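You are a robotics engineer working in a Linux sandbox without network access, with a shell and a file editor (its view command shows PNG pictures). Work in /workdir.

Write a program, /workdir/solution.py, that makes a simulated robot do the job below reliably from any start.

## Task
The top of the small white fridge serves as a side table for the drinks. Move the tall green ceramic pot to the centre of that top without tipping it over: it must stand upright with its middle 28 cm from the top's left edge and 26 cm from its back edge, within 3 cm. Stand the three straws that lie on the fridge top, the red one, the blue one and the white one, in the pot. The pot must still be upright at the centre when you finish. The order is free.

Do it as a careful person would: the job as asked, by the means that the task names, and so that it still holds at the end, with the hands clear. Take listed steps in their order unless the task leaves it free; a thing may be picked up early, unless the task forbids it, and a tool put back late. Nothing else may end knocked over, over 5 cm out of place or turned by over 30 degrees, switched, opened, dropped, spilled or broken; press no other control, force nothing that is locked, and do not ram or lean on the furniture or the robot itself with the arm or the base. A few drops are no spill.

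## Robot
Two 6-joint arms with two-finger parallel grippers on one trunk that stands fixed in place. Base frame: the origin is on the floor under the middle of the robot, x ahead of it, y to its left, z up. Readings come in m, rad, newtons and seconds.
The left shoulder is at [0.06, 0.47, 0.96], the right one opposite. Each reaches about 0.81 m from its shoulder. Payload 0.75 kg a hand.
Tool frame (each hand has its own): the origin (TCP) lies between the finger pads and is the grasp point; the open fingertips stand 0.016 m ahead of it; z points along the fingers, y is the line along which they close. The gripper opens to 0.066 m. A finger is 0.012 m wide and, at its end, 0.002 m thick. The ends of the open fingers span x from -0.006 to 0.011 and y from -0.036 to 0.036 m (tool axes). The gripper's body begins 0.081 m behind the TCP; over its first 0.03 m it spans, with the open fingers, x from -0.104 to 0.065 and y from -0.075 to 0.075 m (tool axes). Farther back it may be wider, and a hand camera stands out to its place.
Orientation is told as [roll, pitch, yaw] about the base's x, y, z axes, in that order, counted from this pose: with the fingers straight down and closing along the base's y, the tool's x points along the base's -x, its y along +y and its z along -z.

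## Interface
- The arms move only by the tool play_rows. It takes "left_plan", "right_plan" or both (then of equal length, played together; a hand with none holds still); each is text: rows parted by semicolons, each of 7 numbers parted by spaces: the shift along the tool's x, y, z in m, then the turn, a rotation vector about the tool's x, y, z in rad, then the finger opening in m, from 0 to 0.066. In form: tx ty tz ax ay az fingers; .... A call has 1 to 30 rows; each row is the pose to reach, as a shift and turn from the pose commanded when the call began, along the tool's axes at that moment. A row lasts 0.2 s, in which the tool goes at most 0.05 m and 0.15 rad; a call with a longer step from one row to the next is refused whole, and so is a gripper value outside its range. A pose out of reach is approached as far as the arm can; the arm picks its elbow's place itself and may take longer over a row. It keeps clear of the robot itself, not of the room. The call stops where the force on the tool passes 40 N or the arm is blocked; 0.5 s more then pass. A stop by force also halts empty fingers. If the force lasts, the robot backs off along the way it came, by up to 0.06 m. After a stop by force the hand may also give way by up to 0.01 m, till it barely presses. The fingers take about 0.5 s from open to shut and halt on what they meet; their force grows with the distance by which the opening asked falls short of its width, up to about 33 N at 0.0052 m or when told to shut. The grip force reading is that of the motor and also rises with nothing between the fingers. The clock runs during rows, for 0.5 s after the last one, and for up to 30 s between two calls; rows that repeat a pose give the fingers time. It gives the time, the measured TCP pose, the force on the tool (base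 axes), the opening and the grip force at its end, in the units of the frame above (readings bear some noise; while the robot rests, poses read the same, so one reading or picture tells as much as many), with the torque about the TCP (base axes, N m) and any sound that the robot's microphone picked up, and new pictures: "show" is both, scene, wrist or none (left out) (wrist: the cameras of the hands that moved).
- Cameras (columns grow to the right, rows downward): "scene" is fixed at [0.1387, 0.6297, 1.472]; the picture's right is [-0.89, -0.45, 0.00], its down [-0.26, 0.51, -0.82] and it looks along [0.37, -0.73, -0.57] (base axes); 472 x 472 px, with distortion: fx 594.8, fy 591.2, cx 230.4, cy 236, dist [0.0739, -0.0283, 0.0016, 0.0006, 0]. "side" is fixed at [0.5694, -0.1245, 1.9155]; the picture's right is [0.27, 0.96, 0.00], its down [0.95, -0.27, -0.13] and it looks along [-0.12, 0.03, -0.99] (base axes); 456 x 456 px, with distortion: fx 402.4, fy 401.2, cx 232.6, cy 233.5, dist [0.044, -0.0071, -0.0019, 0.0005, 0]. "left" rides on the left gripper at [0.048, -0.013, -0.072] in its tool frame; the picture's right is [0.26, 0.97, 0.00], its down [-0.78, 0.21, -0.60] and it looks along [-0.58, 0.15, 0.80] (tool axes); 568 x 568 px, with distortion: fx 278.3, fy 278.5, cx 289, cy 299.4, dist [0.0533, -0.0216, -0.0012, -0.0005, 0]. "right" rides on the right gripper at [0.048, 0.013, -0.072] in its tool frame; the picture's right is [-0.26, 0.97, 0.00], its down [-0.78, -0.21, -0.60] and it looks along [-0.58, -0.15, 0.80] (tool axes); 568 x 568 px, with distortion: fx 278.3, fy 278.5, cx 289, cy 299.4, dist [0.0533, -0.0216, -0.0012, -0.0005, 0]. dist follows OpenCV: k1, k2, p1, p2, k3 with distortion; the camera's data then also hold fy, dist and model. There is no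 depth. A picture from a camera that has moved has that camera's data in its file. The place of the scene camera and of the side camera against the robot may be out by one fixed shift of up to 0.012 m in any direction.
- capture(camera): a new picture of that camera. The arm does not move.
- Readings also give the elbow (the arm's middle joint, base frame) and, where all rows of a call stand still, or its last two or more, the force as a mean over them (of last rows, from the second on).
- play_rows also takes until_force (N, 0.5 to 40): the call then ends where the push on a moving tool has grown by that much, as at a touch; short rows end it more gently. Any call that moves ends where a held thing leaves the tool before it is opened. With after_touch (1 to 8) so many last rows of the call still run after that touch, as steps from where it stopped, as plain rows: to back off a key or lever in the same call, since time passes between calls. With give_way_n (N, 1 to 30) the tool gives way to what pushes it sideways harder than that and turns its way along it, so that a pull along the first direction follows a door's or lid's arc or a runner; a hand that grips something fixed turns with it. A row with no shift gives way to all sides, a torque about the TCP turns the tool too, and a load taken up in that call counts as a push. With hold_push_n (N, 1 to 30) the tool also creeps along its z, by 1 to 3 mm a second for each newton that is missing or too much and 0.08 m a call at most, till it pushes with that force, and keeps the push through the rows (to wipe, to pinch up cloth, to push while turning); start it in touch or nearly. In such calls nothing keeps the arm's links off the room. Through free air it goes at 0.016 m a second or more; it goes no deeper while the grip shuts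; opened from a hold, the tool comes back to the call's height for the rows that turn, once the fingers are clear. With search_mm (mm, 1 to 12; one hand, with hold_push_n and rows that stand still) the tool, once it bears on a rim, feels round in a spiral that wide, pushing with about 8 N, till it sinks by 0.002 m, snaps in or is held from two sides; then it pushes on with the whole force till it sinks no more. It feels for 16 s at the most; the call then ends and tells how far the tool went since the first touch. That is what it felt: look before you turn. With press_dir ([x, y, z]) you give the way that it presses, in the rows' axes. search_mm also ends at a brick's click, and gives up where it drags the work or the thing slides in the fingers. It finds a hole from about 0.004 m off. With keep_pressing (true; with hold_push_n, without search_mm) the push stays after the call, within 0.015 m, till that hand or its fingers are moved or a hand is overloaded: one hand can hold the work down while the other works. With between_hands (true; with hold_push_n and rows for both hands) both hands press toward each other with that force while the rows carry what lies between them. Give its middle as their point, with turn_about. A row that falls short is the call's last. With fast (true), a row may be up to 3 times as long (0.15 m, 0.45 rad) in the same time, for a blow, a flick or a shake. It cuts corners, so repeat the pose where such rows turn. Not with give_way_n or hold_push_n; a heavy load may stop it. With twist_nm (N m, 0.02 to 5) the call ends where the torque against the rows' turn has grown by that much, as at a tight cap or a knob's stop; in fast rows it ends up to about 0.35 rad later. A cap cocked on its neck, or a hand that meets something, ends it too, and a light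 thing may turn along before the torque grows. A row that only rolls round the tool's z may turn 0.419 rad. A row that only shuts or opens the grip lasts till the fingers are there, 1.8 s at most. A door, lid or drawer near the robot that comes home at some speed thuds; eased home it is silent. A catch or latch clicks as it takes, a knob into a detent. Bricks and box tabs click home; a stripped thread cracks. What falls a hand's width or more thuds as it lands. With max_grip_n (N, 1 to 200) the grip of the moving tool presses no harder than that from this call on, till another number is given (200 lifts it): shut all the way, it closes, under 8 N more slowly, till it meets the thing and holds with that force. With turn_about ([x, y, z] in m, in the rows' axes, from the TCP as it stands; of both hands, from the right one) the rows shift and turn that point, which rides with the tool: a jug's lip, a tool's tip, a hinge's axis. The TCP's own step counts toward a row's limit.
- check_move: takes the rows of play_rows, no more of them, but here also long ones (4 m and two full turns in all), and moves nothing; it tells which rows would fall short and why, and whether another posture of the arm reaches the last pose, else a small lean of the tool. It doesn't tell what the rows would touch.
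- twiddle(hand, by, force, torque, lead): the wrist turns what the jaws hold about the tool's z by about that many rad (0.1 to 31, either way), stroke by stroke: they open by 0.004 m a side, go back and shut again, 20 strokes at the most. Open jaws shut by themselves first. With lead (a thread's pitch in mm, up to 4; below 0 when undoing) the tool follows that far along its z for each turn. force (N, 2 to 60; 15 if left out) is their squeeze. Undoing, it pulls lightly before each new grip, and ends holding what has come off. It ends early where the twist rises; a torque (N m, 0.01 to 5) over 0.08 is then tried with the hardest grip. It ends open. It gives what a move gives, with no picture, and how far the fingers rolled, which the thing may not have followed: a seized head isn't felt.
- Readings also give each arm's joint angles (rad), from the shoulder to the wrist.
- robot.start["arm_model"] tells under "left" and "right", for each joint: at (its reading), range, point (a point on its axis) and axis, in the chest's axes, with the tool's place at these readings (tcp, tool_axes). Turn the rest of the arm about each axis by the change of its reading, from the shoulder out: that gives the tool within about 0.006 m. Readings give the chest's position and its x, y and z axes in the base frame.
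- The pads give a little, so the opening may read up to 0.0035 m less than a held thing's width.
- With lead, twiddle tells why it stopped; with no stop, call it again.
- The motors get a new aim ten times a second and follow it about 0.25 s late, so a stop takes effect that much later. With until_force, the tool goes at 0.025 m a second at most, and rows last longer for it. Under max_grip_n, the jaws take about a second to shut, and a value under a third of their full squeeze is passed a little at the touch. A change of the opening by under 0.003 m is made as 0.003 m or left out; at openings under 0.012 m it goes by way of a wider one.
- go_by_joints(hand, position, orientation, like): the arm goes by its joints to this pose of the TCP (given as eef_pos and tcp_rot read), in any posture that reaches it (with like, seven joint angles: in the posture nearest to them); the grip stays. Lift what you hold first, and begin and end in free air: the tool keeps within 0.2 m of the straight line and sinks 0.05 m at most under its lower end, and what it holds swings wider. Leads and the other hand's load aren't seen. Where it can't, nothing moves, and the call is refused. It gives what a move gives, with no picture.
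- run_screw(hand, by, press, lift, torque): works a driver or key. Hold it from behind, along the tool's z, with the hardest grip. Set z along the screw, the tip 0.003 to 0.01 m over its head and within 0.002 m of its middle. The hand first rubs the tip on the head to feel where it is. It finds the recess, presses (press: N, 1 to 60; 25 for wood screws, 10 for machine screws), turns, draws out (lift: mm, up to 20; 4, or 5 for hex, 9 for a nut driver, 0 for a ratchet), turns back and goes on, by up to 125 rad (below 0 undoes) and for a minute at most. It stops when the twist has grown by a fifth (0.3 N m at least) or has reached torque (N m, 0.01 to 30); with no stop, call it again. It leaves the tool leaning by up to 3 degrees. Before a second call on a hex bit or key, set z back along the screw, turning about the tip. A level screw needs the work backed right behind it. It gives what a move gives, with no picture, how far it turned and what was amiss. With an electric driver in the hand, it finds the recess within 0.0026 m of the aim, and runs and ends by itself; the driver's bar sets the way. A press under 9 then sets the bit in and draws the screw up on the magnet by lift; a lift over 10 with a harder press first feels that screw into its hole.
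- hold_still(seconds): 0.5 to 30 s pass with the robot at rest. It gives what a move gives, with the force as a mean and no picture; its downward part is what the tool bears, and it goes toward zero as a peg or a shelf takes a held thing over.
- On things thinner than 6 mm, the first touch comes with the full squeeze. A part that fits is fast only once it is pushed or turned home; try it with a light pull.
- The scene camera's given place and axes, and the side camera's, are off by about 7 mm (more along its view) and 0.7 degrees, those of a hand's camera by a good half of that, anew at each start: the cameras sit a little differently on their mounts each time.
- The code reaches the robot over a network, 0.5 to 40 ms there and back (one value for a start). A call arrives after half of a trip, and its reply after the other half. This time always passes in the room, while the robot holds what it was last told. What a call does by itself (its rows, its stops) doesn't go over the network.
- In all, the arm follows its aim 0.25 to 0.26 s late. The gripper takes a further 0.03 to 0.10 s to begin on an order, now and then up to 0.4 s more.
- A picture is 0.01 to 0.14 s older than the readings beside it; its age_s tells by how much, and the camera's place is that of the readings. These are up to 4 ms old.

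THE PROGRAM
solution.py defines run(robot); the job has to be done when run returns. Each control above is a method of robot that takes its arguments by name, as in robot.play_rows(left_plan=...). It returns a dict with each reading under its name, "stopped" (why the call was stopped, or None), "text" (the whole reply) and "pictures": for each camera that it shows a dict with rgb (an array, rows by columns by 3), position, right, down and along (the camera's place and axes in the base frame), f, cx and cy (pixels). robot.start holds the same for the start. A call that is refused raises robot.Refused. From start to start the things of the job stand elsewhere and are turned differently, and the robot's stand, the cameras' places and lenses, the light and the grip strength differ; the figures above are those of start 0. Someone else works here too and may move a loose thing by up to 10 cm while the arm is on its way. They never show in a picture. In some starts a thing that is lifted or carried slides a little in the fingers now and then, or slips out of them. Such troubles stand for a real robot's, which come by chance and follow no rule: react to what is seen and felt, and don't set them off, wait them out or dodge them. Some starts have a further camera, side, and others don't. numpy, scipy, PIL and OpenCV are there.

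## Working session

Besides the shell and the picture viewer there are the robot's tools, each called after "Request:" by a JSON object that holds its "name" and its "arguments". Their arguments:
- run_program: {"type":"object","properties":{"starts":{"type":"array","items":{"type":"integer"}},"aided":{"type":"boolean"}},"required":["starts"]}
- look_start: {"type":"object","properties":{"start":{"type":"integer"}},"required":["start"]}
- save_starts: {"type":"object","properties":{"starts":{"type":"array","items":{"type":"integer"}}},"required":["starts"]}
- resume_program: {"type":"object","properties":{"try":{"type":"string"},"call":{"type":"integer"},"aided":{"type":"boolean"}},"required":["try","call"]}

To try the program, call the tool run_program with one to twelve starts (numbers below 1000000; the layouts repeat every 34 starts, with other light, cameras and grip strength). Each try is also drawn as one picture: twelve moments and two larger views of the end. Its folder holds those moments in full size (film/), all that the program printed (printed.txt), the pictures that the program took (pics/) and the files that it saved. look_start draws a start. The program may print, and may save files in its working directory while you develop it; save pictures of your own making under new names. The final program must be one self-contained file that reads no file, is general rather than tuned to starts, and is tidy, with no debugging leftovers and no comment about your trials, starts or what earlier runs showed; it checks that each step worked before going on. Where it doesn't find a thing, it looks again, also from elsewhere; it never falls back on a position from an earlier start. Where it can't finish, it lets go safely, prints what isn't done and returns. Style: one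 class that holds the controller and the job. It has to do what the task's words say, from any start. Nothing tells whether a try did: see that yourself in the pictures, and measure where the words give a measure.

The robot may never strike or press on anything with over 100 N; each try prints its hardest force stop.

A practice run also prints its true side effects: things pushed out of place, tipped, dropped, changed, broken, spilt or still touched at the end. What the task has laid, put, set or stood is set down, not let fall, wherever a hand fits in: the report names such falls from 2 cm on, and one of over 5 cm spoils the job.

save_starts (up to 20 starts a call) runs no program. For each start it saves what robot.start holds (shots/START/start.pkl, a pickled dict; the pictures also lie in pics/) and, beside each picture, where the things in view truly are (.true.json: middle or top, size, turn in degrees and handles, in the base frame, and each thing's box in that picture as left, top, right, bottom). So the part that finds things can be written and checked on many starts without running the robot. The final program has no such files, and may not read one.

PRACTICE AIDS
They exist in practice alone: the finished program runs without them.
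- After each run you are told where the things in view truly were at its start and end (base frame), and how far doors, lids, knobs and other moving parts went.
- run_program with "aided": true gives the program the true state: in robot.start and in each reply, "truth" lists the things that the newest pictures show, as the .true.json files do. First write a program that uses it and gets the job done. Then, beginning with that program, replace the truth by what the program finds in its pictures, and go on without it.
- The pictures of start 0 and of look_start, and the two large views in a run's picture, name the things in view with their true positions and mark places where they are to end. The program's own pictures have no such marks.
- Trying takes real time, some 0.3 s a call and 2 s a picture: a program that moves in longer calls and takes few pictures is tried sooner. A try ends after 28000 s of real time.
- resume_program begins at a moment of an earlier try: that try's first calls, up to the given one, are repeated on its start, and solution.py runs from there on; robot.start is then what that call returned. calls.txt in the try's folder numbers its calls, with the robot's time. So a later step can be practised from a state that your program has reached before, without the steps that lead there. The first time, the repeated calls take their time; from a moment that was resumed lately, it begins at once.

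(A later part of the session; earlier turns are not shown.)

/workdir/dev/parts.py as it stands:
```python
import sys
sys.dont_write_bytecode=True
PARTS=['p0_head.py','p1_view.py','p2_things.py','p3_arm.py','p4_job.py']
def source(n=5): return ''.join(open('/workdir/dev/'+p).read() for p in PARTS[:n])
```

```bash
cd /workdir/dev; cat p0_head.py; cat p4_job.py
```

```text
"""Move the green pot to the centre of the fridge top and stand the three straws in it."""
from itertools import product
from types import SimpleNamespace

import cv2
import numpy as np
from scipy import ndimage
from scipy.interpolate import interp1d
from scipy.optimize import least_squares
from scipy.spatial.transform import Rotation

UP = np.array([0.0, 0.0, 1.0])
FINGERS_DOWN = np.diag([-1.0, 1.0, -1.0])
TIP_AHEAD = 0.016
WIDE_OPEN = 0.066
JOINTS = [0, 1, 3, 4, 5, 6]  # the readings that belong to moving joints
# How far each joint rests behind its aim after moving up, and after moving down (rad); refined as it moves.
FRICTION_LAG = [[0.002, 0.018, 0.006, 0.005, 0.010, 0.007], [-0.002, -0.025, -0.020, -0.005, -0.010, -0.007]]
# Points on the gripper's body, on its wrist and on the fingers (tool frame).
HAND_POINTS = np.array(
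    [(x, y, z) for x in np.linspace(-0.104, 0.065, 8) for y in np.linspace(-0.075, 0.075, 7) for z in (-0.081, -0.111)]
    + [(x, y, -0.2) for x in (-0.05, 0, 0.05) for y in (-0.05, 0, 0.05)]
    + [(0, y * width, z) for y in (-1, 0, 1) for width, z in ((0.05, -0.05), (0.03, -0.02), (0.018, TIP_AHEAD))])

# Edges of the fridge top, counted from the place where the pot is to stand (m).
BACK, LEFT, RIGHT = 0.263, 0.275, -0.269
FRONT, DOOR_BACK, DOOR_FRONT = -0.248, -0.263, -0.309
FRIDGE_HEIGHT = 0.85
COUNTER_THINGS = 0.12  # height over the top that is kept free on the counter to its left

POT_HEIGHT, POT_FLOOR = 0.095, 0.009
RIM_OUTER, RIM_INNER, POT_FOOT = 0.031, 0.028, 0.026
STRAW_LENGTH, STRAW_RADIUS = 0.197, 0.003

BRISK, GENTLE, SLOW = 0.036, 0.018, 0.009  # m a row
POT_LIFT = 0.018
STRAW_GRIP = 12  # N


# ---------------------------------------------------------------- geometry

def unit(v):
    return v / np.linalg.norm(v, axis=-1, keepdims=True)


def turn(rotvec):
    return Rotation.from_rotvec(rotvec).as_matrix()


def about_y(angle):
    c, s = np.cos(angle), np.sin(angle)
    return np.array([[c, 0, s], [0, 1, 0], [-s, 0, c]])


def about_z(angle):
    c, s = np.cos(angle), np.sin(angle)
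    return np.array([[c, -s, 0], [s, c, 0], [0, 0, 1]])


def rotvec(matrix):
    return Rotation.from_matrix(matrix).as_rotvec()


def heading(angle):
    """Level unit vector(s) at this angle from the base's x."""
    return np.stack([np.cos(angle), np.sin(angle), np.zeros_like(angle)], -1)


def bearing(v):
    return np.arctan2(v[1], v[0])


def level_distance(a, b):
    return np.linalg.norm((np.asarray(a) - b)[..., :2], axis=-1)


def tool_axes(azimuth, tilt):
    """Tool axes with the fingers raised by tilt from straight down toward azimuth."""
    return about_z(azimuth) @ about_y(-tilt) @ FINGERS_DOWN


def segment_distance(point, a, b):
    """Level distance of point(s) from the segment a-b."""
    along, offset = (b - a)[:2], (point - a)[..., :2]
    share = np.clip(offset @ along / max(along @ along, 1e-12), 0, 1)
    return np.linalg.norm(offset - np.multiply.outer(share, along), axis=-1)


# ---------------------------------------------------------------- the job

class Job:
    """The controller of the two arms, and the job. A step that goes wrong raises RuntimeError."""

    def __init__(self, robot):
        self.robot, self.reading = robot, robot.start
        self.left, self.right = make_arm(robot.start, "left"), make_arm(robot.start, "right")
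        self.top = np.array([0.6, -0.08, FRIDGE_HEIGHT, 0.0])
        self.pot = None  # centre of the rim
        self.standing = {}  # colour: two points on that straw in the pot

    # ------------------------------------------------------------ moving

    def pose(self, arm):
        return read_pose(self.reading, arm.name)

    def joints(self, arm):
        return read_joints(self.reading, arm.name)

    def play(self, arm, aims, **options):
        """Command these joint angles one after another, in steps that the robot accepts."""
        steps = [arm.aim]
        for aim in aims:
            count = max(1, *np.ceil(gap(forward(arm, steps[-1]), forward(arm, aim)) / [0.042, 0.125]))
            steps += list(np.linspace(steps[-1], aim, int(count) + 1)[1:])
        for first in range(1, len(steps), 22):
            origin, axes = forward(arm, arm.aim)
            poses = [forward(arm, q) for q in steps[first:first + 22]]
            rows = [np.r_[(tcp - origin) @ axes, rotvec(axes.T @ turned), arm.opening] for tcp, turned in poses]
            plan = ";".join(" ".join(f"{value:.5f}" for value in row) for row in rows)
            self.reading = self.robot.play_rows(**{arm.name + "_plan": plan}, **options)
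            if self.reading["stopped"]:
                arm.aim = self.joints(arm)
                raise RuntimeError(f"the {arm.name} arm was stopped: {self.reading['stopped']}")
            arm.aim = steps[first:first + 22][-1]

    def follow(self, arm, path, pace):
        """Go along path (share of the way -> joints) at pace (m a row), aiming ahead of each joint by its lag."""
        probe = [forward(arm, path(share)) for share in np.linspace(0, 1, 11)]
        distance, angle = sum(map(gap, probe, probe[1:]))
        count = int(np.ceil(1.5 * max(distance, 0.3 * angle, 1e-6) / pace))
        anchor = self.joints(arm)
        lead, way, aims = arm.aim - anchor, np.full(6, -1), []
        for share in (1 - np.cos(np.pi * np.arange(1, count + 1) / count)) / 2:
            q = path(share)
            moving = np.abs(q - anchor) > 0.002
            way[moving] = (q < anchor)[moving]
            anchor[moving], lead[moving] = q[moving], arm.lag[way[moving], moving]
            aims.append(np.clip(q + lead, *arm.limits))
        self.play(arm, aims)
        moved_joints = way >= 0
        lag = np.clip(arm.aim - self.joints(arm), -0.05, 0.05)
        arm.lag[way[moved_joints], moved_joints] = lag[moved_joints]

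    def line(self, arm, pose, pace=GENTLE, within=None):
        """Move straight to pose; with within (m), correct until the TCP reads that close."""
        for _ in range(4 if within else 1):
            start = forward(arm, self.joints(arm))
            path = [inverse(arm, *between(start, pose, share), slack=0) for share in np.linspace(0, 1, 21)]
            if any(q is None for q in path) or np.abs(np.diff(path, axis=0)).max() > 0.5:
                raise RuntimeError(f"the {arm.name} arm can't reach along that line")
            self.follow(arm, interp1d(np.linspace(0, 1, 21), path, axis=0), pace)
            if within and np.all(gap(self.pose(arm), pose) < [within, 0.03]):
                return

    def headroom(self, arm, pose):
        """How far the hand at pose, with a straw that it holds, stays over all that lies under it."""
        points = HAND_POINTS if arm.load != "straw" else np.vstack([HAND_POINTS, np.linspace(*arm.held, 12)])
        points = pose[0] + points @ pose[1].T
        local = (points - self.top[:3]) @ about_z(self.top[3])
        ground = np.where(local[:, 1] > LEFT + 0.02, COUNTER_THINGS, POT_HEIGHT if self.pot is None else 0.0)
        if self.pot is not None:
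            straws = [(point, 0.02) for line in self.standing.values() for point in np.linspace(*line, 5)]
            for point, radius in [(self.pot, RIM_OUTER + 0.012)] + straws:
                ground = np.maximum(ground, (level_distance(points, point) < radius) * (point[2] - self.top[2]))
        return np.min(local[:, 2] - ground)

    def swing(self, arm, pose):
        """Go to pose by the joints, in an arc high enough to clear everything."""
        start, end = self.joints(arm), inverse(arm, *pose, slack=0)
        if end is None:
            raise RuntimeError(f"the {arm.name} arm can't reach that pose")
        if np.abs(end - start).max() < 0.03:
            return

        def arc(height):
            return lambda share: start + share * (end - start) - height * np.sin(np.pi * share) * np.eye(6)[1]

        def room(height):
            shares = np.linspace(0.1, 0.9, 25)
            return min(min(self.headroom(arm, forward(arm, arc(height)(share))) for share in shares), 0.035)

        self.follow(arm, arc(max((0, 0.1, 0.2, 0.3, 0.45), key=lambda height: room(height) - 0.01 * height)), BRISK)

    def touch_down(self, arm, height):
        """Sink in small steps until the TCP, at about this height, stops following."""
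        heights = [self.pose(arm)[0][2]]
        while heights[-1] > height - 0.025 and len(heights) < 24:
            aim = inverse(arm, *raised(forward(arm, arm.aim), -0.003), slack=0)
            if aim is None:
                break
            self.play(arm, [aim])
            heights.append(self.pose(arm)[0][2])
            if len(heights) > 2 and heights[-3] - heights[-1] < 0.002 and heights[-1] < height + 0.014:
                return
        raise RuntimeError("no touch where the top should be")

    def grip(self, arm, opening, **options):
        arm.opening = opening
        self.play(arm, [arm.aim], **options)

    def holds(self, arm):
        return 0.0008 < self.reading[arm.name + "_grip_width"] < 0.012

    def rest(self, arm):
        """The left hand waits over the counter, the right one where it overlooks the top."""
        arm.opening = WIDE_OPEN
        if arm is self.left:
            self.swing(arm, (np.array([0.30, 0.58, self.top[2] + 0.29]), tool_axes(0.4, 0)))
        else:
            self.swing(arm, self.overview(arm, (-0.20, -0.21, 0.38), (-0.02, -0.10, 0)))

    # ------------------------------------------------------------ looking

    def overview(self, arm, eye, target):
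        """The looking pose for eye and target, given from the pot's place; eye is drawn in until it's in reach."""
        eye, target = top_to_base(self.top, np.array([eye, target]))
        poses = [looking_pose(arm, eye + share * (arm.shoulder + 0.3 * UP - eye), target)
                 for share in np.arange(0, 0.5, 0.05)]
        return next((pose for pose in poses if reaches(arm, pose)), poses[-1])

    def view_of(self, camera, picture):
        if camera not in ("left", "right"):
            return make_view(picture)
        return make_view(picture, (*read_pose(self.reading, camera), self.reading[camera + "_grip_width"]))

    def look(self, camera):
        return self.view_of(camera, self.robot.capture(camera=camera)["pictures"][camera])

    def look_at_top(self, camera):
        """A new view whose camera has been fitted to the top's edges, or None."""
        fit = register(self.look(camera), self.top, 1e-10 * np.eye(4))
        return fit and fit[0]

    def find_top(self):
        spread, pictures = np.diag([0.15, 0.15, 0.01, 0.1]) ** 2, self.robot.start["pictures"]
        found = False
        for camera in ("scene", "right", "left", "side"):
            fit = camera in pictures and register(self.view_of(camera, pictures[camera]), self.top, spread)
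            if fit:
                _, self.top, spread, _ = fit
                found = True
        if not found:
            raise RuntimeError("the fridge top isn't seen")

    def surveys(self):
        """Fitted views of the top, the handiest first."""
        self.rest(self.left)
        self.rest(self.right)
        for camera in ("right", "side", "scene"):
            view = camera in self.robot.start["pictures"] and self.look_at_top(camera)
            if view:
                yield view
        for arm, eye, target in ((self.left, (-0.20, 0.22, 0.38), (-0.02, 0.02, 0)),
                                 (self.right, (-0.28, 0.0, 0.36), (0, 0.02, 0)),
                                 (self.right, (-0.06, -0.30, 0.30), (0.06, -0.10, 0)),
                                 (self.left, (-0.33, 0.10, 0.33), (-0.12, 0, 0))):
            self.swing(arm, self.overview(arm, eye, target))
            view = self.look_at_top(arm.name)
            self.rest(arm)
            if view:
                yield view

    def find_pot(self):
        """Locate the pot's rim, from two views that agree if there are such."""
        rims = []
        for view in self.surveys():
            rim = find_rim(view, self.top)
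            if rim is not None:
                agreeing = [other for other in rims if level_distance(rim, other) < 0.015]
                rims.append(rim)
                if agreeing:
                    rims = agreeing + [rim]
                    break
        else:
            rims = rims[:1]
        if not rims:
            raise RuntimeError("the pot isn't seen upright on the top")
        self.pot = np.r_[np.mean(rims, 0)[:2], self.top[2] + POT_HEIGHT]

    def find_straw(self, colour):
        for view in self.surveys():
            ends = find_lying(view, self.top, colour, pot=self.pot) if view.on_hand or colour != "white" else None
            if ends is not None:
                return ends
        raise RuntimeError(f"the {colour} straw isn't seen on the top")

    def watch_pot(self, azimuth):
        """A level look at the pot from the left hand, toward azimuth, with the camera fitted to the rim."""
        poses = (looking_pose(self.left, self.pot - distance * heading(azimuth) + height * UP, self.pot + 0.06 * UP, roll)
                 for roll in (0, -np.pi / 2) for height in (0.15, 0.12) for distance in (0.28, 0.31))
        pose = next((pose for pose in poses if reaches(self.left, pose)), None)
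        if pose is None:
            return None
        self.swing(self.left, pose)
        view = self.look("left")
        fit = register(view, self.top, 1e-10 * np.eye(4))
        view = fit[0] if fit else view
        rim = find_rim(view, self.top, self.pot)
        return view if rim is None else moved(view, shift=self.pot - rim)

    def sight(self, colour, start, end, slack):
        """Measure an upright straw from two sides: its line abreast of start and end, and where it ends."""
        sightings = []
        for azimuth in np.radians([-75, -15, -45]):
            view = self.watch_pot(azimuth)
            found = view and find_upright(view, self.top, colour, start, end, slack)
            if found:
                sightings.append((view.position, *found))
            if len(sightings) == 2:
                line = triangulate(sightings, start, end)
                return line, [nearest_on_line(line, sighting[0], sighting[3]) for sighting in sightings]
        return None

    # ------------------------------------------------------------ the pot

    def pot_tilt(self, arm, rims, side):
        """The least tilt of the fingers with which the arm can hold the pot at all these places, or None."""
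        for tilt in np.radians(np.arange(10, 57, 2)):
            grasps = [rim_grasp(arm, rim, tilt, side) for rim in rims]
            if all(reaches(arm, grasp, raised(grasp, POT_LIFT), drawn_back(grasp, 0.10)) for grasp in grasps):
                return tilt
        return None

    def plan_pot(self):
        """The arm, tilt, side and destination of the next carry: to the centre, or into the right arm's reach."""
        goal = self.top[:3] + POT_HEIGHT * UP
        plans = []
        for side in (1, -1):
            tilt = self.pot_tilt(self.right, [self.pot, goal], side)
            if tilt is not None:
                plans.append((tilt - np.radians(48), self.right, tilt, side, goal))
            for x in (-0.14, -0.10):
                for y in (0.02, 0.06, 0.10):
                    relay = top_to_base(self.top, np.array([x, y, POT_HEIGHT]))
                    tilts = self.pot_tilt(self.left, [self.pot, relay], side), self.pot_tilt(self.right, [relay], side)
                    if None not in tilts:
                        plans.append((0.05 + 0.1 * max(tilts), self.left, tilts[0], side, relay))
        if not plans:
            raise RuntimeError("the pot is out of reach")
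        return min(plans, key=lambda plan: plan[0])[1:]

    def move_pot(self):
        arm, tilt, side, destination = self.plan_pot()
        rim = self.pot
        arm.opening = 0.045
        self.swing(arm, drawn_back(rim_grasp(arm, rim, tilt, side), 0.10))
        for distance in (0.04, 0.0):
            seen = find_rim(self.look(arm.name), self.top, rim)
            if seen is None or np.linalg.norm(seen - rim) > (0.035 if distance else 0.015):
                raise RuntimeError("the pot isn't where it was")
            rim = seen
            self.line(arm, drawn_back(rim_grasp(arm, rim, tilt, side), distance), within=0.004)
        self.grip(arm, 0.0, max_grip_n=200)
        if not self.holds(arm):
            raise RuntimeError("the fingers missed the pot's wall")
        arm.load = "pot"
        tcp, axes = self.pose(arm)
        swivel = about_z(bearing(destination - arm.shoulder) - bearing(rim - arm.shoulder))
        placed = rim + destination - self.pot + swivel @ (tcp - rim), swivel @ axes
        self.line(arm, raised((tcp, axes), POT_LIFT), SLOW, within=0.005)
        self.line(arm, raised(placed, POT_LIFT), GENTLE, within=0.004)
        self.line(arm, raised(placed, 0.010), SLOW)
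        self.touch_down(arm, tcp[2])
        self.grip(arm, 0.04)
        arm.load, self.pot = None, destination
        self.line(arm, drawn_back(raised(self.pose(arm), 0.02), 0.07))

    # ------------------------------------------------------------ the straws

    def insertion(self, held, azimuth, aside=0.0):
        """Poses for a held straw: hanging over the pot, and leaning away from the hand just over its floor."""
        away, middle = heading(azimuth), self.pot + aside * heading(azimuth + np.pi / 2)
        foot = middle - 0.007 * away + (POT_FLOOR + 0.004 - POT_HEIGHT) * UP
        return (straw_pose(held, middle + 0.025 * UP, -UP, azimuth),
                straw_pose(held, foot, unit(-UP - 0.17 * away), azimuth))

    def plan_straw(self, ends):
        """How the right hand best takes this straw: (ends, the held one first; inset, tilt, skew; azimuth at the pot)."""
        arm, plans = self.right, []
        radial = bearing(self.pot - arm.shoulder)
        for order, inset, tilt, skew in product((1, -1), (0.04, 0.06, 0.025), np.radians([10, 15, 5, 20, 25, 30]),
                                                np.radians([0, -7, 7])):
            grasp = straw_grasp(ends[::order], inset, tilt, skew)
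            if not reaches(arm, grasp, raised(grasp, 0.03), drawn_back(grasp, 0.10)):
                continue
            if self.headroom(arm, raised(grasp, 0.001)) < 0:
                continue
            held = (ends[::order] - grasp[0]) @ straw_grasp(ends[::order], inset, tilt, 0)[1]
            for offset in np.radians([20, 10, 30, 0, -10, -20]):
                if reaches(arm, *self.insertion(held, radial + offset)):
                    cost = 20 * abs(inset - 0.04) + abs(tilt - 0.2) + 3 * abs(skew) + 0.5 * abs(offset - 0.35)
                    plans.append((cost, ends[::order], (inset, tilt, skew), radial + offset))
                    break
        if not plans:
            raise RuntimeError("the straw is out of reach")
        return min(plans, key=lambda plan: plan[0])[1:]

    def pick_straw(self, arm, colour, ends, style):
        arm.opening = WIDE_OPEN
        self.swing(arm, drawn_back(straw_grasp(ends, *style), 0.10))
        for distance in (0.035, 0.012):
            seen = find_lying(self.look(arm.name), self.top, colour, ends, 0.04 if distance > 0.02 else 0.02, self.pot)
            if seen is None:
                raise RuntimeError(f"the {colour} straw isn't where it was")
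            ends = seen
            grasp = straw_grasp(ends, *style)
            arm.opening = 0.045 if distance > 0.02 else 0.03
            self.line(arm, raised(grasp, distance), within=0.003)
        self.touch_down(arm, grasp[0][2])
        self.grip(arm, 0.0, max_grip_n=STRAW_GRIP)
        if not self.holds(arm):
            raise RuntimeError(f"the fingers missed the {colour} straw")
        tcp, axes = self.pose(arm)
        held = (ends - [0, 0, grasp[0][2] - tcp[2]] - tcp) @ axes
        arm.load, arm.held = "straw", held * [1, 0, 1]
        self.line(arm, drawn_back(raised(self.pose(arm), 0.03), 0.07))

    def stand_straw(self, colour):
        arm = self.right
        ends, style, azimuth = self.plan_straw(self.find_straw(colour))
        self.pick_straw(arm, colour, ends, style)
        aside = (0.0, 0.012, -0.012)[len(self.standing)]
        hover, _ = self.insertion(arm.held, azimuth, aside)
        self.swing(arm, hover)
        self.line(arm, hover, within=0.004)
        tcp, axes = self.pose(arm)
        upper, tip = tcp + arm.held @ axes.T
        along = unit(tip - upper)
        found = self.sight(colour, upper + (style[0] + 0.02) * along, tip, (0.025, 0.06))
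        if found:
            line, tips = found
            tip, along = np.mean(tips, 0), unit(line[1] - line[0])
            arm.held = (np.array([tip - STRAW_LENGTH * along, tip]) - tcp) @ axes
        hover, inside = self.insertion(arm.held, azimuth, aside)
        self.line(arm, hover, within=0.003)
        self.look("left")
        self.line(arm, between(hover, inside, 0.5), SLOW, within=0.003)
        self.look("left")
        self.line(arm, inside, SLOW, within=0.003)
        self.look("left")
        self.grip(arm, 0.03)
        arm.load = None
        self.line(arm, drawn_back(raised(self.pose(arm), 0.02), 0.08))
        found = self.sight(colour, self.pot, self.pot + 0.085 * UP, (0.03, 0.085))
        self.standing[colour] = found[0] if found else np.array([self.pot, self.pot + 0.09 * UP + 0.07 * heading(azimuth)])

    # ------------------------------------------------------------ the whole

    def run(self):
        self.find_top()
        for _ in range(5):
            self.find_pot()
            if level_distance(self.pot, self.top[:3]) < 0.012:
                break
            self.move_pot()
        for colour in ("white", "red", "blue"):
            self.stand_straw(colour)
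        self.find_pot()


def run(robot):
    Job(robot).run()
```

```bash
cd /workdir/dev; cat p1_view.py p2_things.py p3_arm.py; cat harness.py build.py
```

```text
# ---------------------------------------------------------------- pictures

def make_view(picture, hand=None):
    """Camera model and log-colour image; hand is (TCP, axes, opening) for a hand's camera."""
    smooth = cv2.GaussianBlur(picture["rgb"].astype(np.float32), (0, 0), 0.7)
    view = SimpleNamespace(
        position=np.array(picture["position"], float),
        axes=np.array([picture["right"], picture["down"], picture["along"]], float),
        focal=np.array([picture["f"], picture.get("fy", picture["f"])], float),
        centre=np.array([picture["cx"], picture["cy"]], float),
        dist=np.array(picture.get("dist", np.zeros(5)), float),
        log=np.log(smooth + 6), grey=np.log(smooth.mean(2) + 6),
        free=np.ones(smooth.shape[:2], np.uint8), on_hand=hand is not None)
    if hand is not None:
        tcp, axes, opening = hand
        outline = [(0.006, 0, TIP_AHEAD), (0.006, 0.003, TIP_AHEAD), (-0.006, 0, TIP_AHEAD),
                   (0.012, 0.014, -0.01), (0.024, 0, -0.045), (0.024, 0.035, -0.045),
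                   (0, 0.07, -0.06), (-0.06, 0, -0.085), (-0.06, 0.08, -0.085)]
        for side in (-1, 1):
            corners = [(x, side * (opening / 2 + y), z) for x, y, z in outline]
            pixels = project(view, tcp + np.array(corners) @ axes.T)
            cv2.fillConvexPoly(view.free, cv2.convexHull(pixels.astype(np.int32)), 0)
        view.free = cv2.erode(view.free, np.ones((17, 17), np.uint8))
    return view


def moved(view, rotation=np.zeros(3), shift=np.zeros(3)):
    """The same picture with the camera turned about itself and shifted."""
    return SimpleNamespace(**{**vars(view), "position": view.position + shift,
                              "axes": view.axes @ turn(rotation).T})


def project(view, points):
    local = (points - view.position) @ view.axes.T
    depth = np.maximum(local[..., 2], 1e-4)
    x, y = local[..., 0] / depth, local[..., 1] / depth
    k1, k2, p1, p2, k3 = view.dist
    r2 = np.minimum(x * x + y * y, 2.5)
    gain = 1 + r2 * (k1 + r2 * (k2 + r2 * k3))
    x, y = np.clip(x, -5, 5), np.clip(y, -5, 5)
    bent = np.stack([x * gain + 2 * p1 * x * y + p2 * (r2 + 2 * x * x),
                     y * gain + p1 * (r2 + 2 * y * y) + 2 * p2 * x * y], -1)
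    return bent * view.focal + view.centre


def rays(view, pixels):
    matrix = np.array([[view.focal[0], 0, view.centre[0]], [0, view.focal[1], view.centre[1]], [0, 0, 1]])
    flat = cv2.undistortPoints(np.asarray(pixels, float).reshape(-1, 1, 2), matrix, view.dist).reshape(-1, 2)
    return unit(np.c_[flat, np.ones(len(flat))] @ view.axes)


def sample(image, pixels):
    """The image's values at these pixels; 0 outside it."""
    flat = pixels.reshape(-1, 2).astype(np.float32)
    padded = np.concatenate([flat, np.zeros((-len(flat) % 1024, 2), np.float32)]).reshape(-1, 1024, 2)
    values = cv2.remap(image, padded, None, cv2.INTER_LINEAR)
    return values.reshape(-1, *image.shape[2:])[:len(flat)].reshape(pixels.shape[:-1] + image.shape[2:])


def visible(view, pixels):
    inside = np.all((pixels > 3) & (pixels < np.array(view.free.shape[::-1]) - 4), axis=-1)
    return inside & (sample(view.free, pixels) > 0)


def image_normals(view, points, along, toward):
    """Pixels of points on a curve, and the curve's unit normals there on the side of toward."""
    pixels = project(view, points)
    tangent = unit(project(view, points + 1e-4 * along) - pixels + 1e-12)
    normal = np.stack([-tangent[..., 1], tangent[..., 0]], -1)
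    side = np.sum((project(view, points + 1e-4 * toward) - pixels) * normal, -1, keepdims=True)
    return pixels, np.where(side < 0, -normal, normal)


def softened(misfit):
    """Residuals (in units of their expected size) in which outliers count little."""
    return misfit / (1 + misfit ** 2) ** 0.4


def find_steps(view, image, pixels, normals, reach, least):
    """Along each normal, the pixel at which the log image rises most, and whether there is one."""
    offsets = np.arange(-reach - 1.5, reach + 1.6, 0.5)
    across = pixels[:, None] + offsets[:, None] * normals[:, None]
    sideways = np.stack([-normals[:, 1], normals[:, 0]], -1)[:, None]
    profile = sum(sample(image, across + k * sideways) for k in (-1.5, 0, 1.5)) / 3
    profile = np.exp(profile - profile.max(1, keepdims=True))
    rise = profile[:, 6:] - profile[:, :-6]
    rise[~(visible(view, across[:, 6:]) & visible(view, across[:, :-6]))] = 0
    best = np.argmax(rise * (1 - 0.5 * (offsets[3:-3] / reach) ** 2), axis=1)
    index = np.arange(len(best))
    near = np.abs(np.arange(rise.shape[1]) - best[:, None]) <= 3
    weight = np.maximum(rise - 0.5 * rise[index, best][:, None], 1e-9) * near
    found = pixels + (weight @ offsets[3:-3] / weight.sum(1))[:, None] * normals
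    return found, (rise[index, best] > least) & visible(view, pixels)


# ---------------------------------------------------------------- the fridge top

def top_to_base(top, points):
    """top is (x, y, z, yaw) of the pot's place on the fridge top."""
    return top[:3] + points @ turn(top[3] * UP).T


def inside_top(top, points, margin):
    x, y, _ = np.moveaxis((points - top[:3]) @ turn(top[3] * UP), -1, 0)
    return (x > FRONT + margin) & (x < BACK - margin) & (y > RIGHT + margin) & (y < LEFT - margin)


def top_outline(view, top):
    """Points on the top's edges, the way to their bright side, and the edge each belongs to."""
    edges = [(0, BACK, -1), (0, FRONT, 1), (0, DOOR_BACK, -1), (0, DOOR_FRONT, 1), (1, RIGHT, 1), (1, LEFT, -1)]
    camera = (view.position - top[:3]) @ turn(top[3] * UP)
    points, bright, names = [], [], []
    for name, (axis, place, sign) in enumerate(edges):
        if place == LEFT and camera[1] > LEFT + 0.1:
            continue  # from there the counter hides this edge
        for other in np.linspace(-0.24, 0.25, 36):
            points.append((place, other, 0) if axis == 0 else (other, place, 0))
            bright.append(sign * np.eye(3)[axis])
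            names.append(name)
    return np.array(points), np.array(bright), np.array(names)


def register(view, top, spread):
    """Fit the camera and the top's pose (covariance spread) to the edges in the picture.

    Returns (corrected view, top, spread, the camera's turn), or None if the top isn't seen well enough.
    """
    points, bright, names = top_outline(view, top)
    along = np.cross(bright, UP)
    unknown = spread[0, 0] > 0.03 ** 2
    grey = cv2.GaussianBlur(view.grey, (0, 0), 2.0 if view.on_hand else 1.0)
    _, normals = image_normals(view, top_to_base(top, points), along, bright)

    def contrast(pixels):
        step = (4.5 if view.on_hand else 2.5) * normals
        rise = sample(grey, pixels + step) - sample(grey, pixels - step)
        return np.sum(np.clip(rise / 0.2, -0.5, 1) * visible(view, pixels), axis=-1)

    start = np.zeros(10)
    if unknown:
        grid = np.arange(-0.24, 0.241, 0.008)
        shifts = np.stack(np.meshgrid(grid, grid, [0]), -1).reshape(-1, 3)
        yaws = np.radians(np.arange(-12, 13, 3))
        scores = np.array([contrast(project(view, top_to_base(top + [0, 0, 0, yaw], points) + shifts[:, None]))
                           for yaw in yaws])
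        yaw, shift = np.unravel_index(np.argmax(scores), scores.shape)
        start[6:] = *shifts[shift], yaws[yaw]
    else:
        widest = np.radians(9 if view.on_hand else 3)
        grid = np.linspace(-widest, widest, 21)
        turns = np.stack(np.meshgrid(grid, grid, grid[2:-2:2]), -1).reshape(-1, 3) @ view.axes
        scores = contrast(project(view, view.position + (top_to_base(top, points) - view.position) @ turn(turns)))
        start[:3] = turns[np.argmax(scores * (1 - 0.1 * np.sum(turns ** 2, 1) / widest ** 2))]

    stiffness = np.zeros((10, 10))
    stiffness[:6, :6] = np.diag(1 / np.repeat([np.radians(3 if view.on_hand else 0.6), 0.007], 3))
    stiffness[6:, 6:] = np.linalg.cholesky(np.linalg.inv(spread)).T
    x = start
    for reach in (14, 9, 5, 3) if view.on_hand else (7, 5, 3, 2):
        pixels, normals = image_normals(moved(view, x[:3], x[3:6]), top_to_base(top + x[6:], points), along, bright)
        found, good = find_steps(view, view.grey, pixels, normals, reach, 0.04)
        if good.sum() < 20:
            return None

        def misfit(x):
            model = project(moved(view, x[:3], x[3:6]), top_to_base(top + x[6:], points[good]))
            return np.sum((model - found[good]) * normals[good], axis=1)

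        fit = least_squares(lambda x: np.r_[0.6 * softened(misfit(x) / (0.35 * reach)), stiffness @ x],
                            x, x_scale=0.01)
        x = fit.x
    agree = names[good][np.abs(misfit(x)) < 2]
    if len(agree) < 0.5 * visible(view, pixels).sum() or min(np.sum(agree < 4), np.sum(agree >= 4)) < 8:
        return None
    return moved(view, x[:3], x[3:6]), top + x[6:], np.linalg.inv(fit.jac.T @ fit.jac)[6:, 6:], x[:3]


# ---------------------------------------------------------------- the pot

def balanced(view, top):
    """Log colours relative to the white of the fridge top."""
    grid = np.linspace(-0.22, 0.22, 45)
    pixels = project(view, top_to_base(top, np.stack(np.meshgrid(grid, grid, [0]), -1).reshape(-1, 3)))
    colours = sample(view.log, pixels[visible(view, pixels)])
    if len(colours) < 20:
        colours = view.log[view.free > 0]
    lit = colours[colours.sum(1) >= np.median(colours.sum(1))]
    return view.log - np.median(lit, axis=0).astype(np.float32)


def tint(colours, channel):
    """How far one channel stands out over the two others."""
    return colours[..., channel] - np.delete(colours, channel, axis=-1).max(-1)


def find_rim(view, top, near=None):
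    """Centre of the upright pot's rim, or None. Searches the whole top, or the line of sight round near."""
    green = cv2.GaussianBlur(tint(balanced(view, top), 1), (0, 0), 1.0)
    dark_pot = view.grey - 1.5 * np.clip(green, 0, 0.4)
    if near is None:
        near, within, plane, depth_spread = top[:3] + POT_HEIGHT * UP, 0.29, np.eye(3), 0.006
    else:
        sight = unit(near - view.position)
        sideways = unit(np.cross(view.axes[1], sight))
        within, plane, depth_spread = 0.048, np.array([sideways, np.cross(sight, sideways), sight]), 0.012
    grid = np.arange(-within, within + 1e-6, 0.004 if within > 0.1 else 0.002)
    centres = near + np.stack(np.meshgrid(grid, grid, [0]), -1).reshape(-1, 1, 3) @ plane
    ring = heading(np.linspace(0, 2 * np.pi, 16, endpoint=False))
    inner, outer = project(view, centres + 0.023 * ring), project(view, centres + 0.037 * ring)
    body = project(view, centres - np.linspace(0.02, 0.08, 4)[:, None] * UP)
    seen = visible(view, inner) & visible(view, outer)
    rise = np.clip((sample(dark_pot, outer) - sample(dark_pot, inner)) / 0.5, -0.5, 1)
    edge = np.sum(rise * seen, 1) / np.maximum(seen.sum(1), 8)
    inside = np.concatenate([inner, body], 1)
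    shown = visible(view, inside)
    colour = np.sum(np.clip(sample(green, inside) / 0.12, 0, 1) * shown, 1) / np.maximum(shown.sum(1), 8)
    best = np.argmax(edge + np.minimum(colour, 0.4) + 0.1 * seen.mean(1))
    if edge[best] < 0.6 or colour[best] < 0.15:
        return None

    rim = centres[best, 0]
    ring = heading(np.linspace(0, 2 * np.pi, 72, endpoint=False))
    # Where the outer wall faces the camera, the sharp edge is the rim's inner one.
    facing = np.sum(unit(view.position - rim - RIM_OUTER * ring) * ring, 1)
    circle = np.interp(facing, [-0.05, 0.25], [RIM_OUTER, RIM_INNER])[:, None] * ring
    per_metre = view.focal[0] / np.linalg.norm(rim - view.position)
    for reach in np.maximum(per_metre * np.array([0.008, 0.005, 0.003]), 2):
        pixels, normals = image_normals(view, rim + circle, np.cross(UP, ring), ring)
        found, good = find_steps(view, dark_pot, pixels, normals, reach, 0.08)
        if good.sum() < 24:
            return None

        def misfit(centre):
            return np.sum((project(view, centre + circle[good]) - found[good]) * normals[good], 1) / per_metre

        scale = 0.5 * reach / per_metre
        rim = least_squares(lambda c: np.r_[0.25 * softened(misfit(c) / scale), (c - near) @ plane[2] / depth_spread],
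                            rim, x_scale=0.01).x
    return rim if np.sum(np.abs(misfit(rim)) < 0.0025) >= max(24, 0.6 * good.sum()) else None


# ---------------------------------------------------------------- the straws

def straw_image(view, top, colour):
    """Channels: what marks a straw of this colour, and what speaks against it."""
    colours = balanced(view, top)
    red, blue = colours[..., 0] - colours[..., 1], colours[..., 2] - colours[..., 0]
    if colour == "white":
        coloured = cv2.GaussianBlur(np.maximum(red, blue), (0, 0), 1.2)
        coloured -= cv2.medianBlur(np.clip(coloured * 250 + 100, 0, 255).astype(np.uint8), 31) / 250 - 0.4
        return np.dstack([view.grey, cv2.dilate(coloured, np.ones((5, 5), np.uint8))])
    return np.dstack([red if colour == "red" else blue, np.zeros_like(red)])


def saturated(x):
    x = np.maximum(x, 0)
    return np.minimum(x, 0.8) + 0.2 * x / (x + 2)


def bar_response(left, middle, right, colour):
    """How much three neighbouring samples of a straw_image look like a straw between two sides."""
    above = middle - np.maximum(left, right)
    if colour != "white":
        return saturated(above[..., 0] / 0.13)
    below = np.minimum(left, right) - middle
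    ridge = np.maximum(above[..., 0], 0.6 * below[..., 0])
    return saturated(ridge / 0.06) * np.clip(2 - middle[..., 1] / 0.04, 0, 1)


def find_lying(view, top, colour, near=None, within=0.04, pot=None):
    """The two ends of the straw where it lies on the top, or None. near: its expected ends."""
    step, height = 0.0015, top[2] + STRAW_RADIUS
    if near is None:
        middle, half, angles = top[:3], (0.37, 0.37), np.radians(np.arange(0, 180, 2.0))
    else:
        middle, half = near.mean(0), (STRAW_LENGTH / 2 + 0.04 + within, within + 0.01)
        angles = bearing(near[1] - near[0]) + np.radians(np.arange(-16, 16.1, 1))
    size = np.hypot(*half) if near is not None else half[0]
    grid = np.arange(-size, size, step)
    places = np.stack(np.meshgrid(middle[0] + grid, middle[1] + grid, [height]), -1)[:, :, 0]
    pixels = project(view, places)
    seen = visible(view, pixels) & (sample(balanced(view, top).mean(2), pixels) > -1.6)
    if near is None:
        seen &= inside_top(top, places, 0.003)
    if pot is not None:
        foot = pot - POT_HEIGHT * UP
        behind = view.position + (pot - view.position) * (height - view.position[2]) / (pot[2] - view.position[2])
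        seen &= segment_distance(places, foot, behind) > 0.045
    plan = np.dstack([sample(straw_image(view, top, colour), pixels), seen.astype(np.float32)])

    along, across = np.meshgrid(np.arange(-half[0], half[0], step), np.arange(-half[1], half[1], step))
    length, gap = round(STRAW_LENGTH / step), 4
    best = (0, None)
    for angle in angles:
        axis, side = heading(angle)[:2], heading(angle + np.pi / 2)[:2]
        source = ((along[..., None] * axis + across[..., None] * side + size) / step).astype(np.float32)
        strip = cv2.blur(cv2.remap(plan, source, None, cv2.INTER_LINEAR), (9, 1))
        left, centre, right = np.roll(strip, gap, 0), strip, np.roll(strip, -gap, 0)
        shown = (np.minimum(left[..., 2], right[..., 2]) > 0.99).astype(np.float32)
        response = bar_response(left[..., :2], centre[..., :2], right[..., :2], colour) * shown
        gain = response - 0.35 * shown
        within_ends = ndimage.uniform_filter1d(gain, length, axis=1, mode="constant")
        beyond = ndimage.uniform_filter1d(response, length + 60, axis=1, mode="constant") * (1 + 60 / length) \
            - ndimage.uniform_filter1d(response, length, axis=1, mode="constant")
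        score = within_ends - beyond
        if near is not None:
            score -= 0.03 * (along ** 2 + across ** 2) / within ** 2
        spot = np.unravel_index(np.argmax(score), score.shape)
        if score[spot] > best[0]:
            centre = np.r_[middle[:2] + along[spot] * axis + across[spot] * side, height]
            best = (score[spot], centre + np.outer([-0.5, 0.5], STRAW_LENGTH * heading(angle)))
    return best[1] if best[0] > 0.15 else None


def find_upright(view, top, colour, start, end, slack):
    """Sight a straw that runs from about start to about end; slack is how far off each of the two may be.

    Returns the two points moved across the view onto the straw, and the point where it ends; or None.
    """
    step, gap = 0.001, 6
    length, along = np.linalg.norm(end - start), unit(end - start)
    side = unit(np.cross(along, (start + end) / 2 - view.position))
    run = np.arange(0, length + 0.05, step)
    width = round((max(slack) * 1.4 + 0.02) / step)
    pixels = project(view, start + run[:, None, None] * along + np.arange(-width, width + 1)[:, None] * step * side)
    strip = cv2.blur(sample(straw_image(view, top, colour), pixels), (1, 3))
    seen = visible(view, pixels)
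    seen &= np.roll(seen, gap, 1) & np.roll(seen, -gap, 1)
    response = bar_response(np.roll(strip, gap, 1), strip, np.roll(strip, -gap, 1), colour) * seen
    first, last = (np.arange(-reach, reach + 1e-6, step) for reach in slack)
    offsets = first[:, None, None] + (last[:, None] - first[:, None, None]) * run / length
    spots = np.stack(np.broadcast_arrays(offsets / step + width, np.arange(len(run))), -1)
    profiles = sample(response.astype(np.float32), spots)
    score = profiles[..., run < length - 0.01].mean(-1)
    best = np.unravel_index(np.argmax(score - 0.05 * ((first[:, None] / slack[0]) ** 2 + (last / slack[1]) ** 2)),
                            score.shape)
    if score[best] < 0.3:
        return None
    stop = np.argmax(np.cumsum(profiles[best] - 0.5 * score[best]))
    return (start + first[best[0]] * side, end + last[best[1]] * side,
            start + run[stop] * along + offsets[best][stop] * side)


def triangulate(sightings, start, end):
    """The line seen in several pictures, as two points abreast of start and end. sightings: (camera, p, q, ...)."""
    along = unit(end - start)
    normals = np.array([unit(np.cross(p - camera, q - camera)) for camera, p, q, *_ in sightings])
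    cameras = np.array([sighting[0] for sighting in sightings])
    system = np.vstack([normals, along, 0.05 * np.eye(3)])
    return np.array([point + np.linalg.lstsq(system, np.r_[np.sum(normals * (cameras - point), 1), np.zeros(4)],
                                             rcond=None)[0] for point in (start, end)])


def nearest_on_line(line, camera, point):
    """The point of the line that is nearest to the camera's ray through point."""
    along = unit(line[1] - line[0])
    run = np.linalg.lstsq(np.c_[along, camera - point], camera - line[0], rcond=None)[0][0]
    return line[0] + run * along


# ---------------------------------------------------------------- the arms

def make_arm(start, hand):
    """Links, joint ranges and camera mount of one arm, with the state that the controller keeps."""
    model = start["arm_model"][hand]
    shoulder, elbow, wrist = np.array(model["point"])[[1, 3, 5]]
    sense = np.sign(model["axis"][0][2])
    upper = elbow - shoulder
    tcp, axes = read_pose(start, hand)
    return SimpleNamespace(
        name=hand, sense=sense, shoulder=shoulder + start["chest position"],
        upper=np.linalg.norm(upper), fore=np.linalg.norm(wrist - elbow), hand=np.linalg.norm(model["tcp"] - wrist),
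        crank=np.arctan2(upper @ heading(sense * model["at"][0]), upper[2]) - model["at"][1],
        limits=np.array(model["range"])[JOINTS].T, mount=(start["pictures"][hand]["position"] - tcp) @ axes,
        aim=read_joints(start, hand), lag=np.array(FRICTION_LAG), opening=WIDE_OPEN, load=None)


def read_pose(reading, hand):
    axes = Rotation.from_euler("xyz", reading[hand + "_tcp_rot"]).as_matrix() @ FINGERS_DOWN
    return np.array(reading[hand + "_eef_pos"], float), axes


def read_joints(reading, hand):
    return np.array(reading[hand + "_joint angles"], float)[JOINTS]


def forward(arm, q):
    """The TCP and the tool's axes at these joint angles."""
    waist = about_z(arm.sense * q[0])
    upper, fore = waist @ about_y(q[1] + arm.crank), waist @ about_y(q[1] + q[2])
    axes = fore @ about_z(arm.sense * q[3]) @ about_y(q[4]) @ about_z(arm.sense * q[5])
    return arm.shoulder + arm.upper * upper[:, 2] + arm.fore * fore[:, 2] + arm.hand * axes[:, 2], axes


def inverse(arm, tcp, axes, slack=1.0):
    """Joint angles for a pose, or None. slack scales the room kept to full stretch, limits and a straight wrist."""
    wrist = tcp - arm.hand * axes[:, 2] - arm.shoulder
    span = np.linalg.norm(wrist)
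    if not 0.2 < span < arm.upper + arm.fore - 0.003 - 0.018 * slack:
        return None
    slope, waist = np.arccos(wrist[2] / span), bearing(wrist)
    upper = slope - np.arccos((arm.upper ** 2 + span ** 2 - arm.fore ** 2) / (2 * arm.upper * span))
    fore = slope + np.arccos((arm.fore ** 2 + span ** 2 - arm.upper ** 2) / (2 * arm.fore * span))
    rest = (about_z(waist) @ about_y(fore)).T @ axes
    q = np.array([arm.sense * waist, upper - arm.crank, fore - upper + arm.crank,
                  arm.sense * bearing(rest[:, 2]), np.arccos(np.clip(rest[2, 2], -1, 1)),
                  arm.sense * np.arctan2(rest[2, 1], -rest[2, 0])])
    room = 0.015 + 0.07 * slack
    inside = np.all((q > arm.limits[0] + room) & (q < arm.limits[1] - room))
    return q if inside and q[4] > 0.1 + 0.25 * slack else None


def reaches(arm, *poses):
    return all(inverse(arm, *pose) is not None for pose in poses)


def raised(pose, height):
    return pose[0] + height * UP, pose[1]


def drawn_back(pose, distance):
    return pose[0] - distance * pose[1][:, 2], pose[1]


def between(first, second, share):
    return first[0] + share * (second[0] - first[0]), turn(share * rotvec(second[1] @ first[1].T)) @ first[1]


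def gap(first, second):
    """Distance and angle between two poses."""
    return np.array([np.linalg.norm(second[0] - first[0]), np.linalg.norm(rotvec(second[1] @ first[1].T))])


def looking_pose(arm, eye, target, roll=0.0):
    """The pose that puts the hand's camera at eye, with target in the half of its picture clear of the fingers."""
    sight = unit(target - eye)
    axes = tool_axes(bearing(sight), np.arccos(-sight[2])) @ about_z(roll) @ about_y(0.22)
    return eye - axes @ arm.mount, axes


def rim_grasp(arm, rim, tilt, side):
    """The pose for pinching the pot's wall at the rim, on its left (side 1) or right as the shoulder sees it."""
    axes = tool_axes(bearing(rim - arm.shoulder), tilt)
    depth = np.interp(tilt, np.radians([0, 48]), [0.012, 0.001])
    return rim + side * (RIM_INNER + RIM_OUTER) / 2 * axes[:, 1] - depth * UP - 0.003 * axes[:, 2], axes


def straw_grasp(ends, inset, tilt, skew):
    """The pose for pinching a lying straw inset from its first end; the tool's x points to the other end."""
    along = unit(ends[1] - ends[0])
    axes = tool_axes(bearing(along) + skew, tilt) @ about_z(np.pi)
    return ends[0] + inset * along - (TIP_AHEAD - STRAW_RADIUS) * axes[:, 2] + 0.006 * abs(np.sin(tilt)) * UP, axes


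def straw_pose(held, tip, direction, azimuth):
    """The pose, with the fingers toward azimuth, that lays a held straw along direction with its lower end at tip."""
    own = unit(held[1] - held[0])
    across = heading(azimuth + np.pi / 2)
    axes = Rotation.align_vectors([direction, across], [own, [0, 1, 0]], [100, 1])[0].as_matrix()
    return tip - axes @ held[1], axes




# ================================================================ development harness
import pickle as _pk, time as _tm, traceback as _tb
np.set_printoptions(suppress=True, linewidth=220, precision=4)
_LOG = []
_plain_run = run
def _fmt(v):
    if v is None: return 'None'
    if isinstance(v, SimpleNamespace): return getattr(v, 'name', 'view')
    if isinstance(v, (tuple, list)): return '(' + ','.join(_fmt(x) for x in v) + ')'
    if isinstance(v, np.ndarray): return '' if v.shape in ((3, 3), (4, 4)) else str(np.round(v, 4).tolist()).replace(' ', '')
    if isinstance(v, float): return '%.4f' % v
    return str(v)
class _Rec:
    def __init__(s, r): s._r = r; s.start = r.start; s.Refused = r.Refused; s.n = 0; s.t = 0; s.pic = -1
    def __getattr__(s, name):
        f = getattr(s._r, name)
        def g(**kw):
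            out = f(**kw); s.n += 1; s.t = out.get('t', s.t)
            _LOG.append(('call', s.n, name, kw, out))
            if out.get('stopped'): _trace('   STOP', s.n, out['stopped'], '|', out['text'][:300].replace('\n', ' '))
            return out
        return g
def run(robot):
    import builtins
    _out = open('trace.txt', 'w')
    globals()['_trace'] = lambda *a: (builtins.print(*a, file=_out), _out.flush())
    rec = _Rec(robot); G = globals()
    def wrap_fn(name):
        f = G[name]
        def g(*a, **k):
            t = _tm.process_time(); out = f(*a, **k)
            _LOG.append(('fn', rec.n, name, (a[0].position, a[0].axes, a[1:], k), None if name == 'register' else out))
            shown = out if name != 'register' or out is None else np.round(np.degrees(out[3]), 1)
            _trace('  #%d %s %s -> %s (%.1fs)' % (rec.n, name, _fmt([x for x in a[2:3] if isinstance(x, str)]), _fmt(shown), _tm.process_time() - t))
            return out
        G[name] = g
    def wrap_m(name, after=None):
        f = getattr(Job, name, None)
        if f is None: return
        def g(self, *a, **k):
            if after is None: _trace('#%d t=%.0f %s %s' % (rec.n, rec.t, name, _fmt(a)))
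            n0 = rec.n
            out = f(self, *a, **k)
            if after and rec.n > n0: _trace('  #%d %s %s' % (rec.n, name, after(self, a, out, rec.n - n0)))
            _LOG.append(('job', rec.n, name, dict(top=self.top, pot=self.pot, standing=dict(self.standing), held=getattr(self.right, 'held', None)), None))
            return out
        setattr(Job, name, g)
    def moved_(self, a, out, n):
        arm, pose = a[:2]; p = self.pose(arm)
        return '%s n=%d p=%s err=%s %.1fdeg F=%s g=%s' % (arm.name[0], n, _fmt(p[0]), np.round((p[0] - pose[0]) * 1e3, 1), np.degrees(gap(p, pose)[1]), self.reading[arm.name + '_force'], self.reading[arm.name + '_grip_width'])
    def state_(self, a, out, n):
        arm = a[0]; return '%s n=%d p=%s F=%s g=%s/%s arg=%s' % (arm.name[0], n, _fmt(self.pose(arm)[0]), self.reading[arm.name + '_force'], self.reading[arm.name + '_grip_width'], self.reading[arm.name + '_grasp_force'], _fmt(a[1:]))
    for n in ('register', 'find_rim', 'find_lying', 'find_upright'): wrap_fn(n)
    for n in ('line', 'swing'): wrap_m(n, moved_)
    for n in ('touch_down', 'grip'): wrap_m(n, state_)
    wrap_m('sight', lambda self, a, out, n: '%s prior %s -> %s' % (a[0], _fmt(a[1:3]), _fmt(out)))
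    wrap_m('find_pot', lambda self, a, out, n: 'pot %s top %s' % (_fmt(self.pot), _fmt(self.top)))
    for n in ('move_pot', 'stand_straw', 'pick_straw', 'shift_straw', 'recover', 'find_straw'): wrap_m(n)
    G['print'] = lambda *a: (builtins.print(*a), _trace('PRINT', *a))
    try:
        _plain_run(rec)
    except Exception:
        _tb.print_exc(file=__import__('sys').stdout)
    finally:
        print('calls', rec.n, 't', rec.t)
        _pk.dump(dict(start=robot.start, log=_LOG), open('log.pkl', 'wb'))
import sys
from parts import source
s=source()
if 'final' not in sys.argv: s+=open('/workdir/dev/harness.py').read()
compile(s,'solution.py','exec')
open('/workdir/solution.py','w').write(s); print(len(s.splitlines()),'lines')
```

```bash
cd /workdir/dev; cat ../solution.py | head -80; ls ../runs; ls ..; cat exp3.py
```

```text
import numpy as np, pickle
def run(robot):
    log=[]; t=[0]
    def g(tag,*ws,**k):
        p=';'.join('0 0 0 0 0 0 %.5f'%(w*1e-3) for w in ws)
        r=robot.play_rows(right_plan=p,left_plan=p,**k)
        log.append((tag,ws,round(r['t']-t[0],2),r['right_grip_width']*1e3,r['right_grasp_force'],r['left_grip_width']*1e3,r['left_grasp_force'])); t[0]=r['t']
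    for k in range(3):
      for a in (30,20,16,13):
        for b in (5.5,5,4.5,4,3.5): g('A%g'%a,a); g('B%g>%g'%(a,b),b)
    for k in range(4):
        g('x',9); g('x',5.5); g('N30',30); g('N',4.5)
    for k in range(4):
        g('x',30); g('M',22,14,4.5)
    pickle.dump(log,open('grip.pkl','wb'))
003_start4
004_start4
004_start9
005_start2
006_start2
007_start2
008_start2
009_start1
009_start12
009_start16
009_start5
010_start1
010_start12
010_start5
011_start12
011_start2
011_start5
012_start16
012_start5
dev
pics
runs
shots
solution.py
start0

def _run(self):
    self.find_top(); self.find_pot(); arm=self.right; out=[]
    for colour,N in zip(('white','blue','red'),FORCES):
        ends=self.find_straw(colour); ends=ends[np.argsort(ends[:,0])]; style=(.04,.2,0.)
        if not reaches(arm,straw_grasp(ends,*style)): style=(.04,.3,-.1)
        arm.opening = WIDE_OPEN
        self.swing(arm, drawn_back(straw_grasp(ends, *style), 0.10))
        for distance in (0.035, 0.012):
            ends = find_lying(self.look(arm.name), self.top, colour, ends, 0.04 if distance > 0.02 else 0.02, self.pot)
            grasp = straw_grasp(ends, *style)
            arm.opening = 0.045 if distance > 0.02 else 0.03
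            self.line(arm, raised(grasp, distance), within=0.003)
        for _ in range(3):
            self.touch_down(arm, grasp[0][2]); z0=self.pose(arm)[0][2]
            if z0<.869: break
        s='%s N=%g z=%.4f up:'%(colour,N,z0)
        q=self.joints(arm); up=inverse(arm,*raised(forward(arm,q),.01),slack=0)-q
        lead=np.where(np.abs(up)>.002,np.where(up>0,np.array(FRICTION_LAG[0]),np.array(FRICTION_LAG[1])),0)
        a0=arm.aim.copy()
        for share in np.arange(.5,1.3,.05):
            self.play(arm,[a0+share*(q+lead-a0)]); d=self.pose(arm)[0][2]-z0; s+=' %.1f'%(d*1e3)
            if d>.0006: break
        s+=' |'
        for k in range(6):
            try: self.grip(arm,0.0,max_grip_n=N)
            except RuntimeError: s+=' STOP'
            r=self.robot.capture(camera='right'); p=self.pose(arm)[0]
            t=min((t for t in r['truth'] if t['name']=='straw'),key=lambda t:abs(t['centre'][1]-p[1]))
            s+='  %.1f/%.1f(%.1f)'%(self.reading['right_grip_width']*1e3,self.reading['right_grasp_force'],(p[2]-z0)*1e3)
            flat=t['foot_top_z'][1]<.8555
            self.grip(arm,.02)
            if flat: s+=' FLAT %s'%t['foot_top_z']; break
        out.append(s)
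        self.line(arm, drawn_back(raised(self.pose(arm), 0.03), 0.07))
    print('\n'.join(out))
Job.run=_run
FORCES=(5,3.5,7)
```

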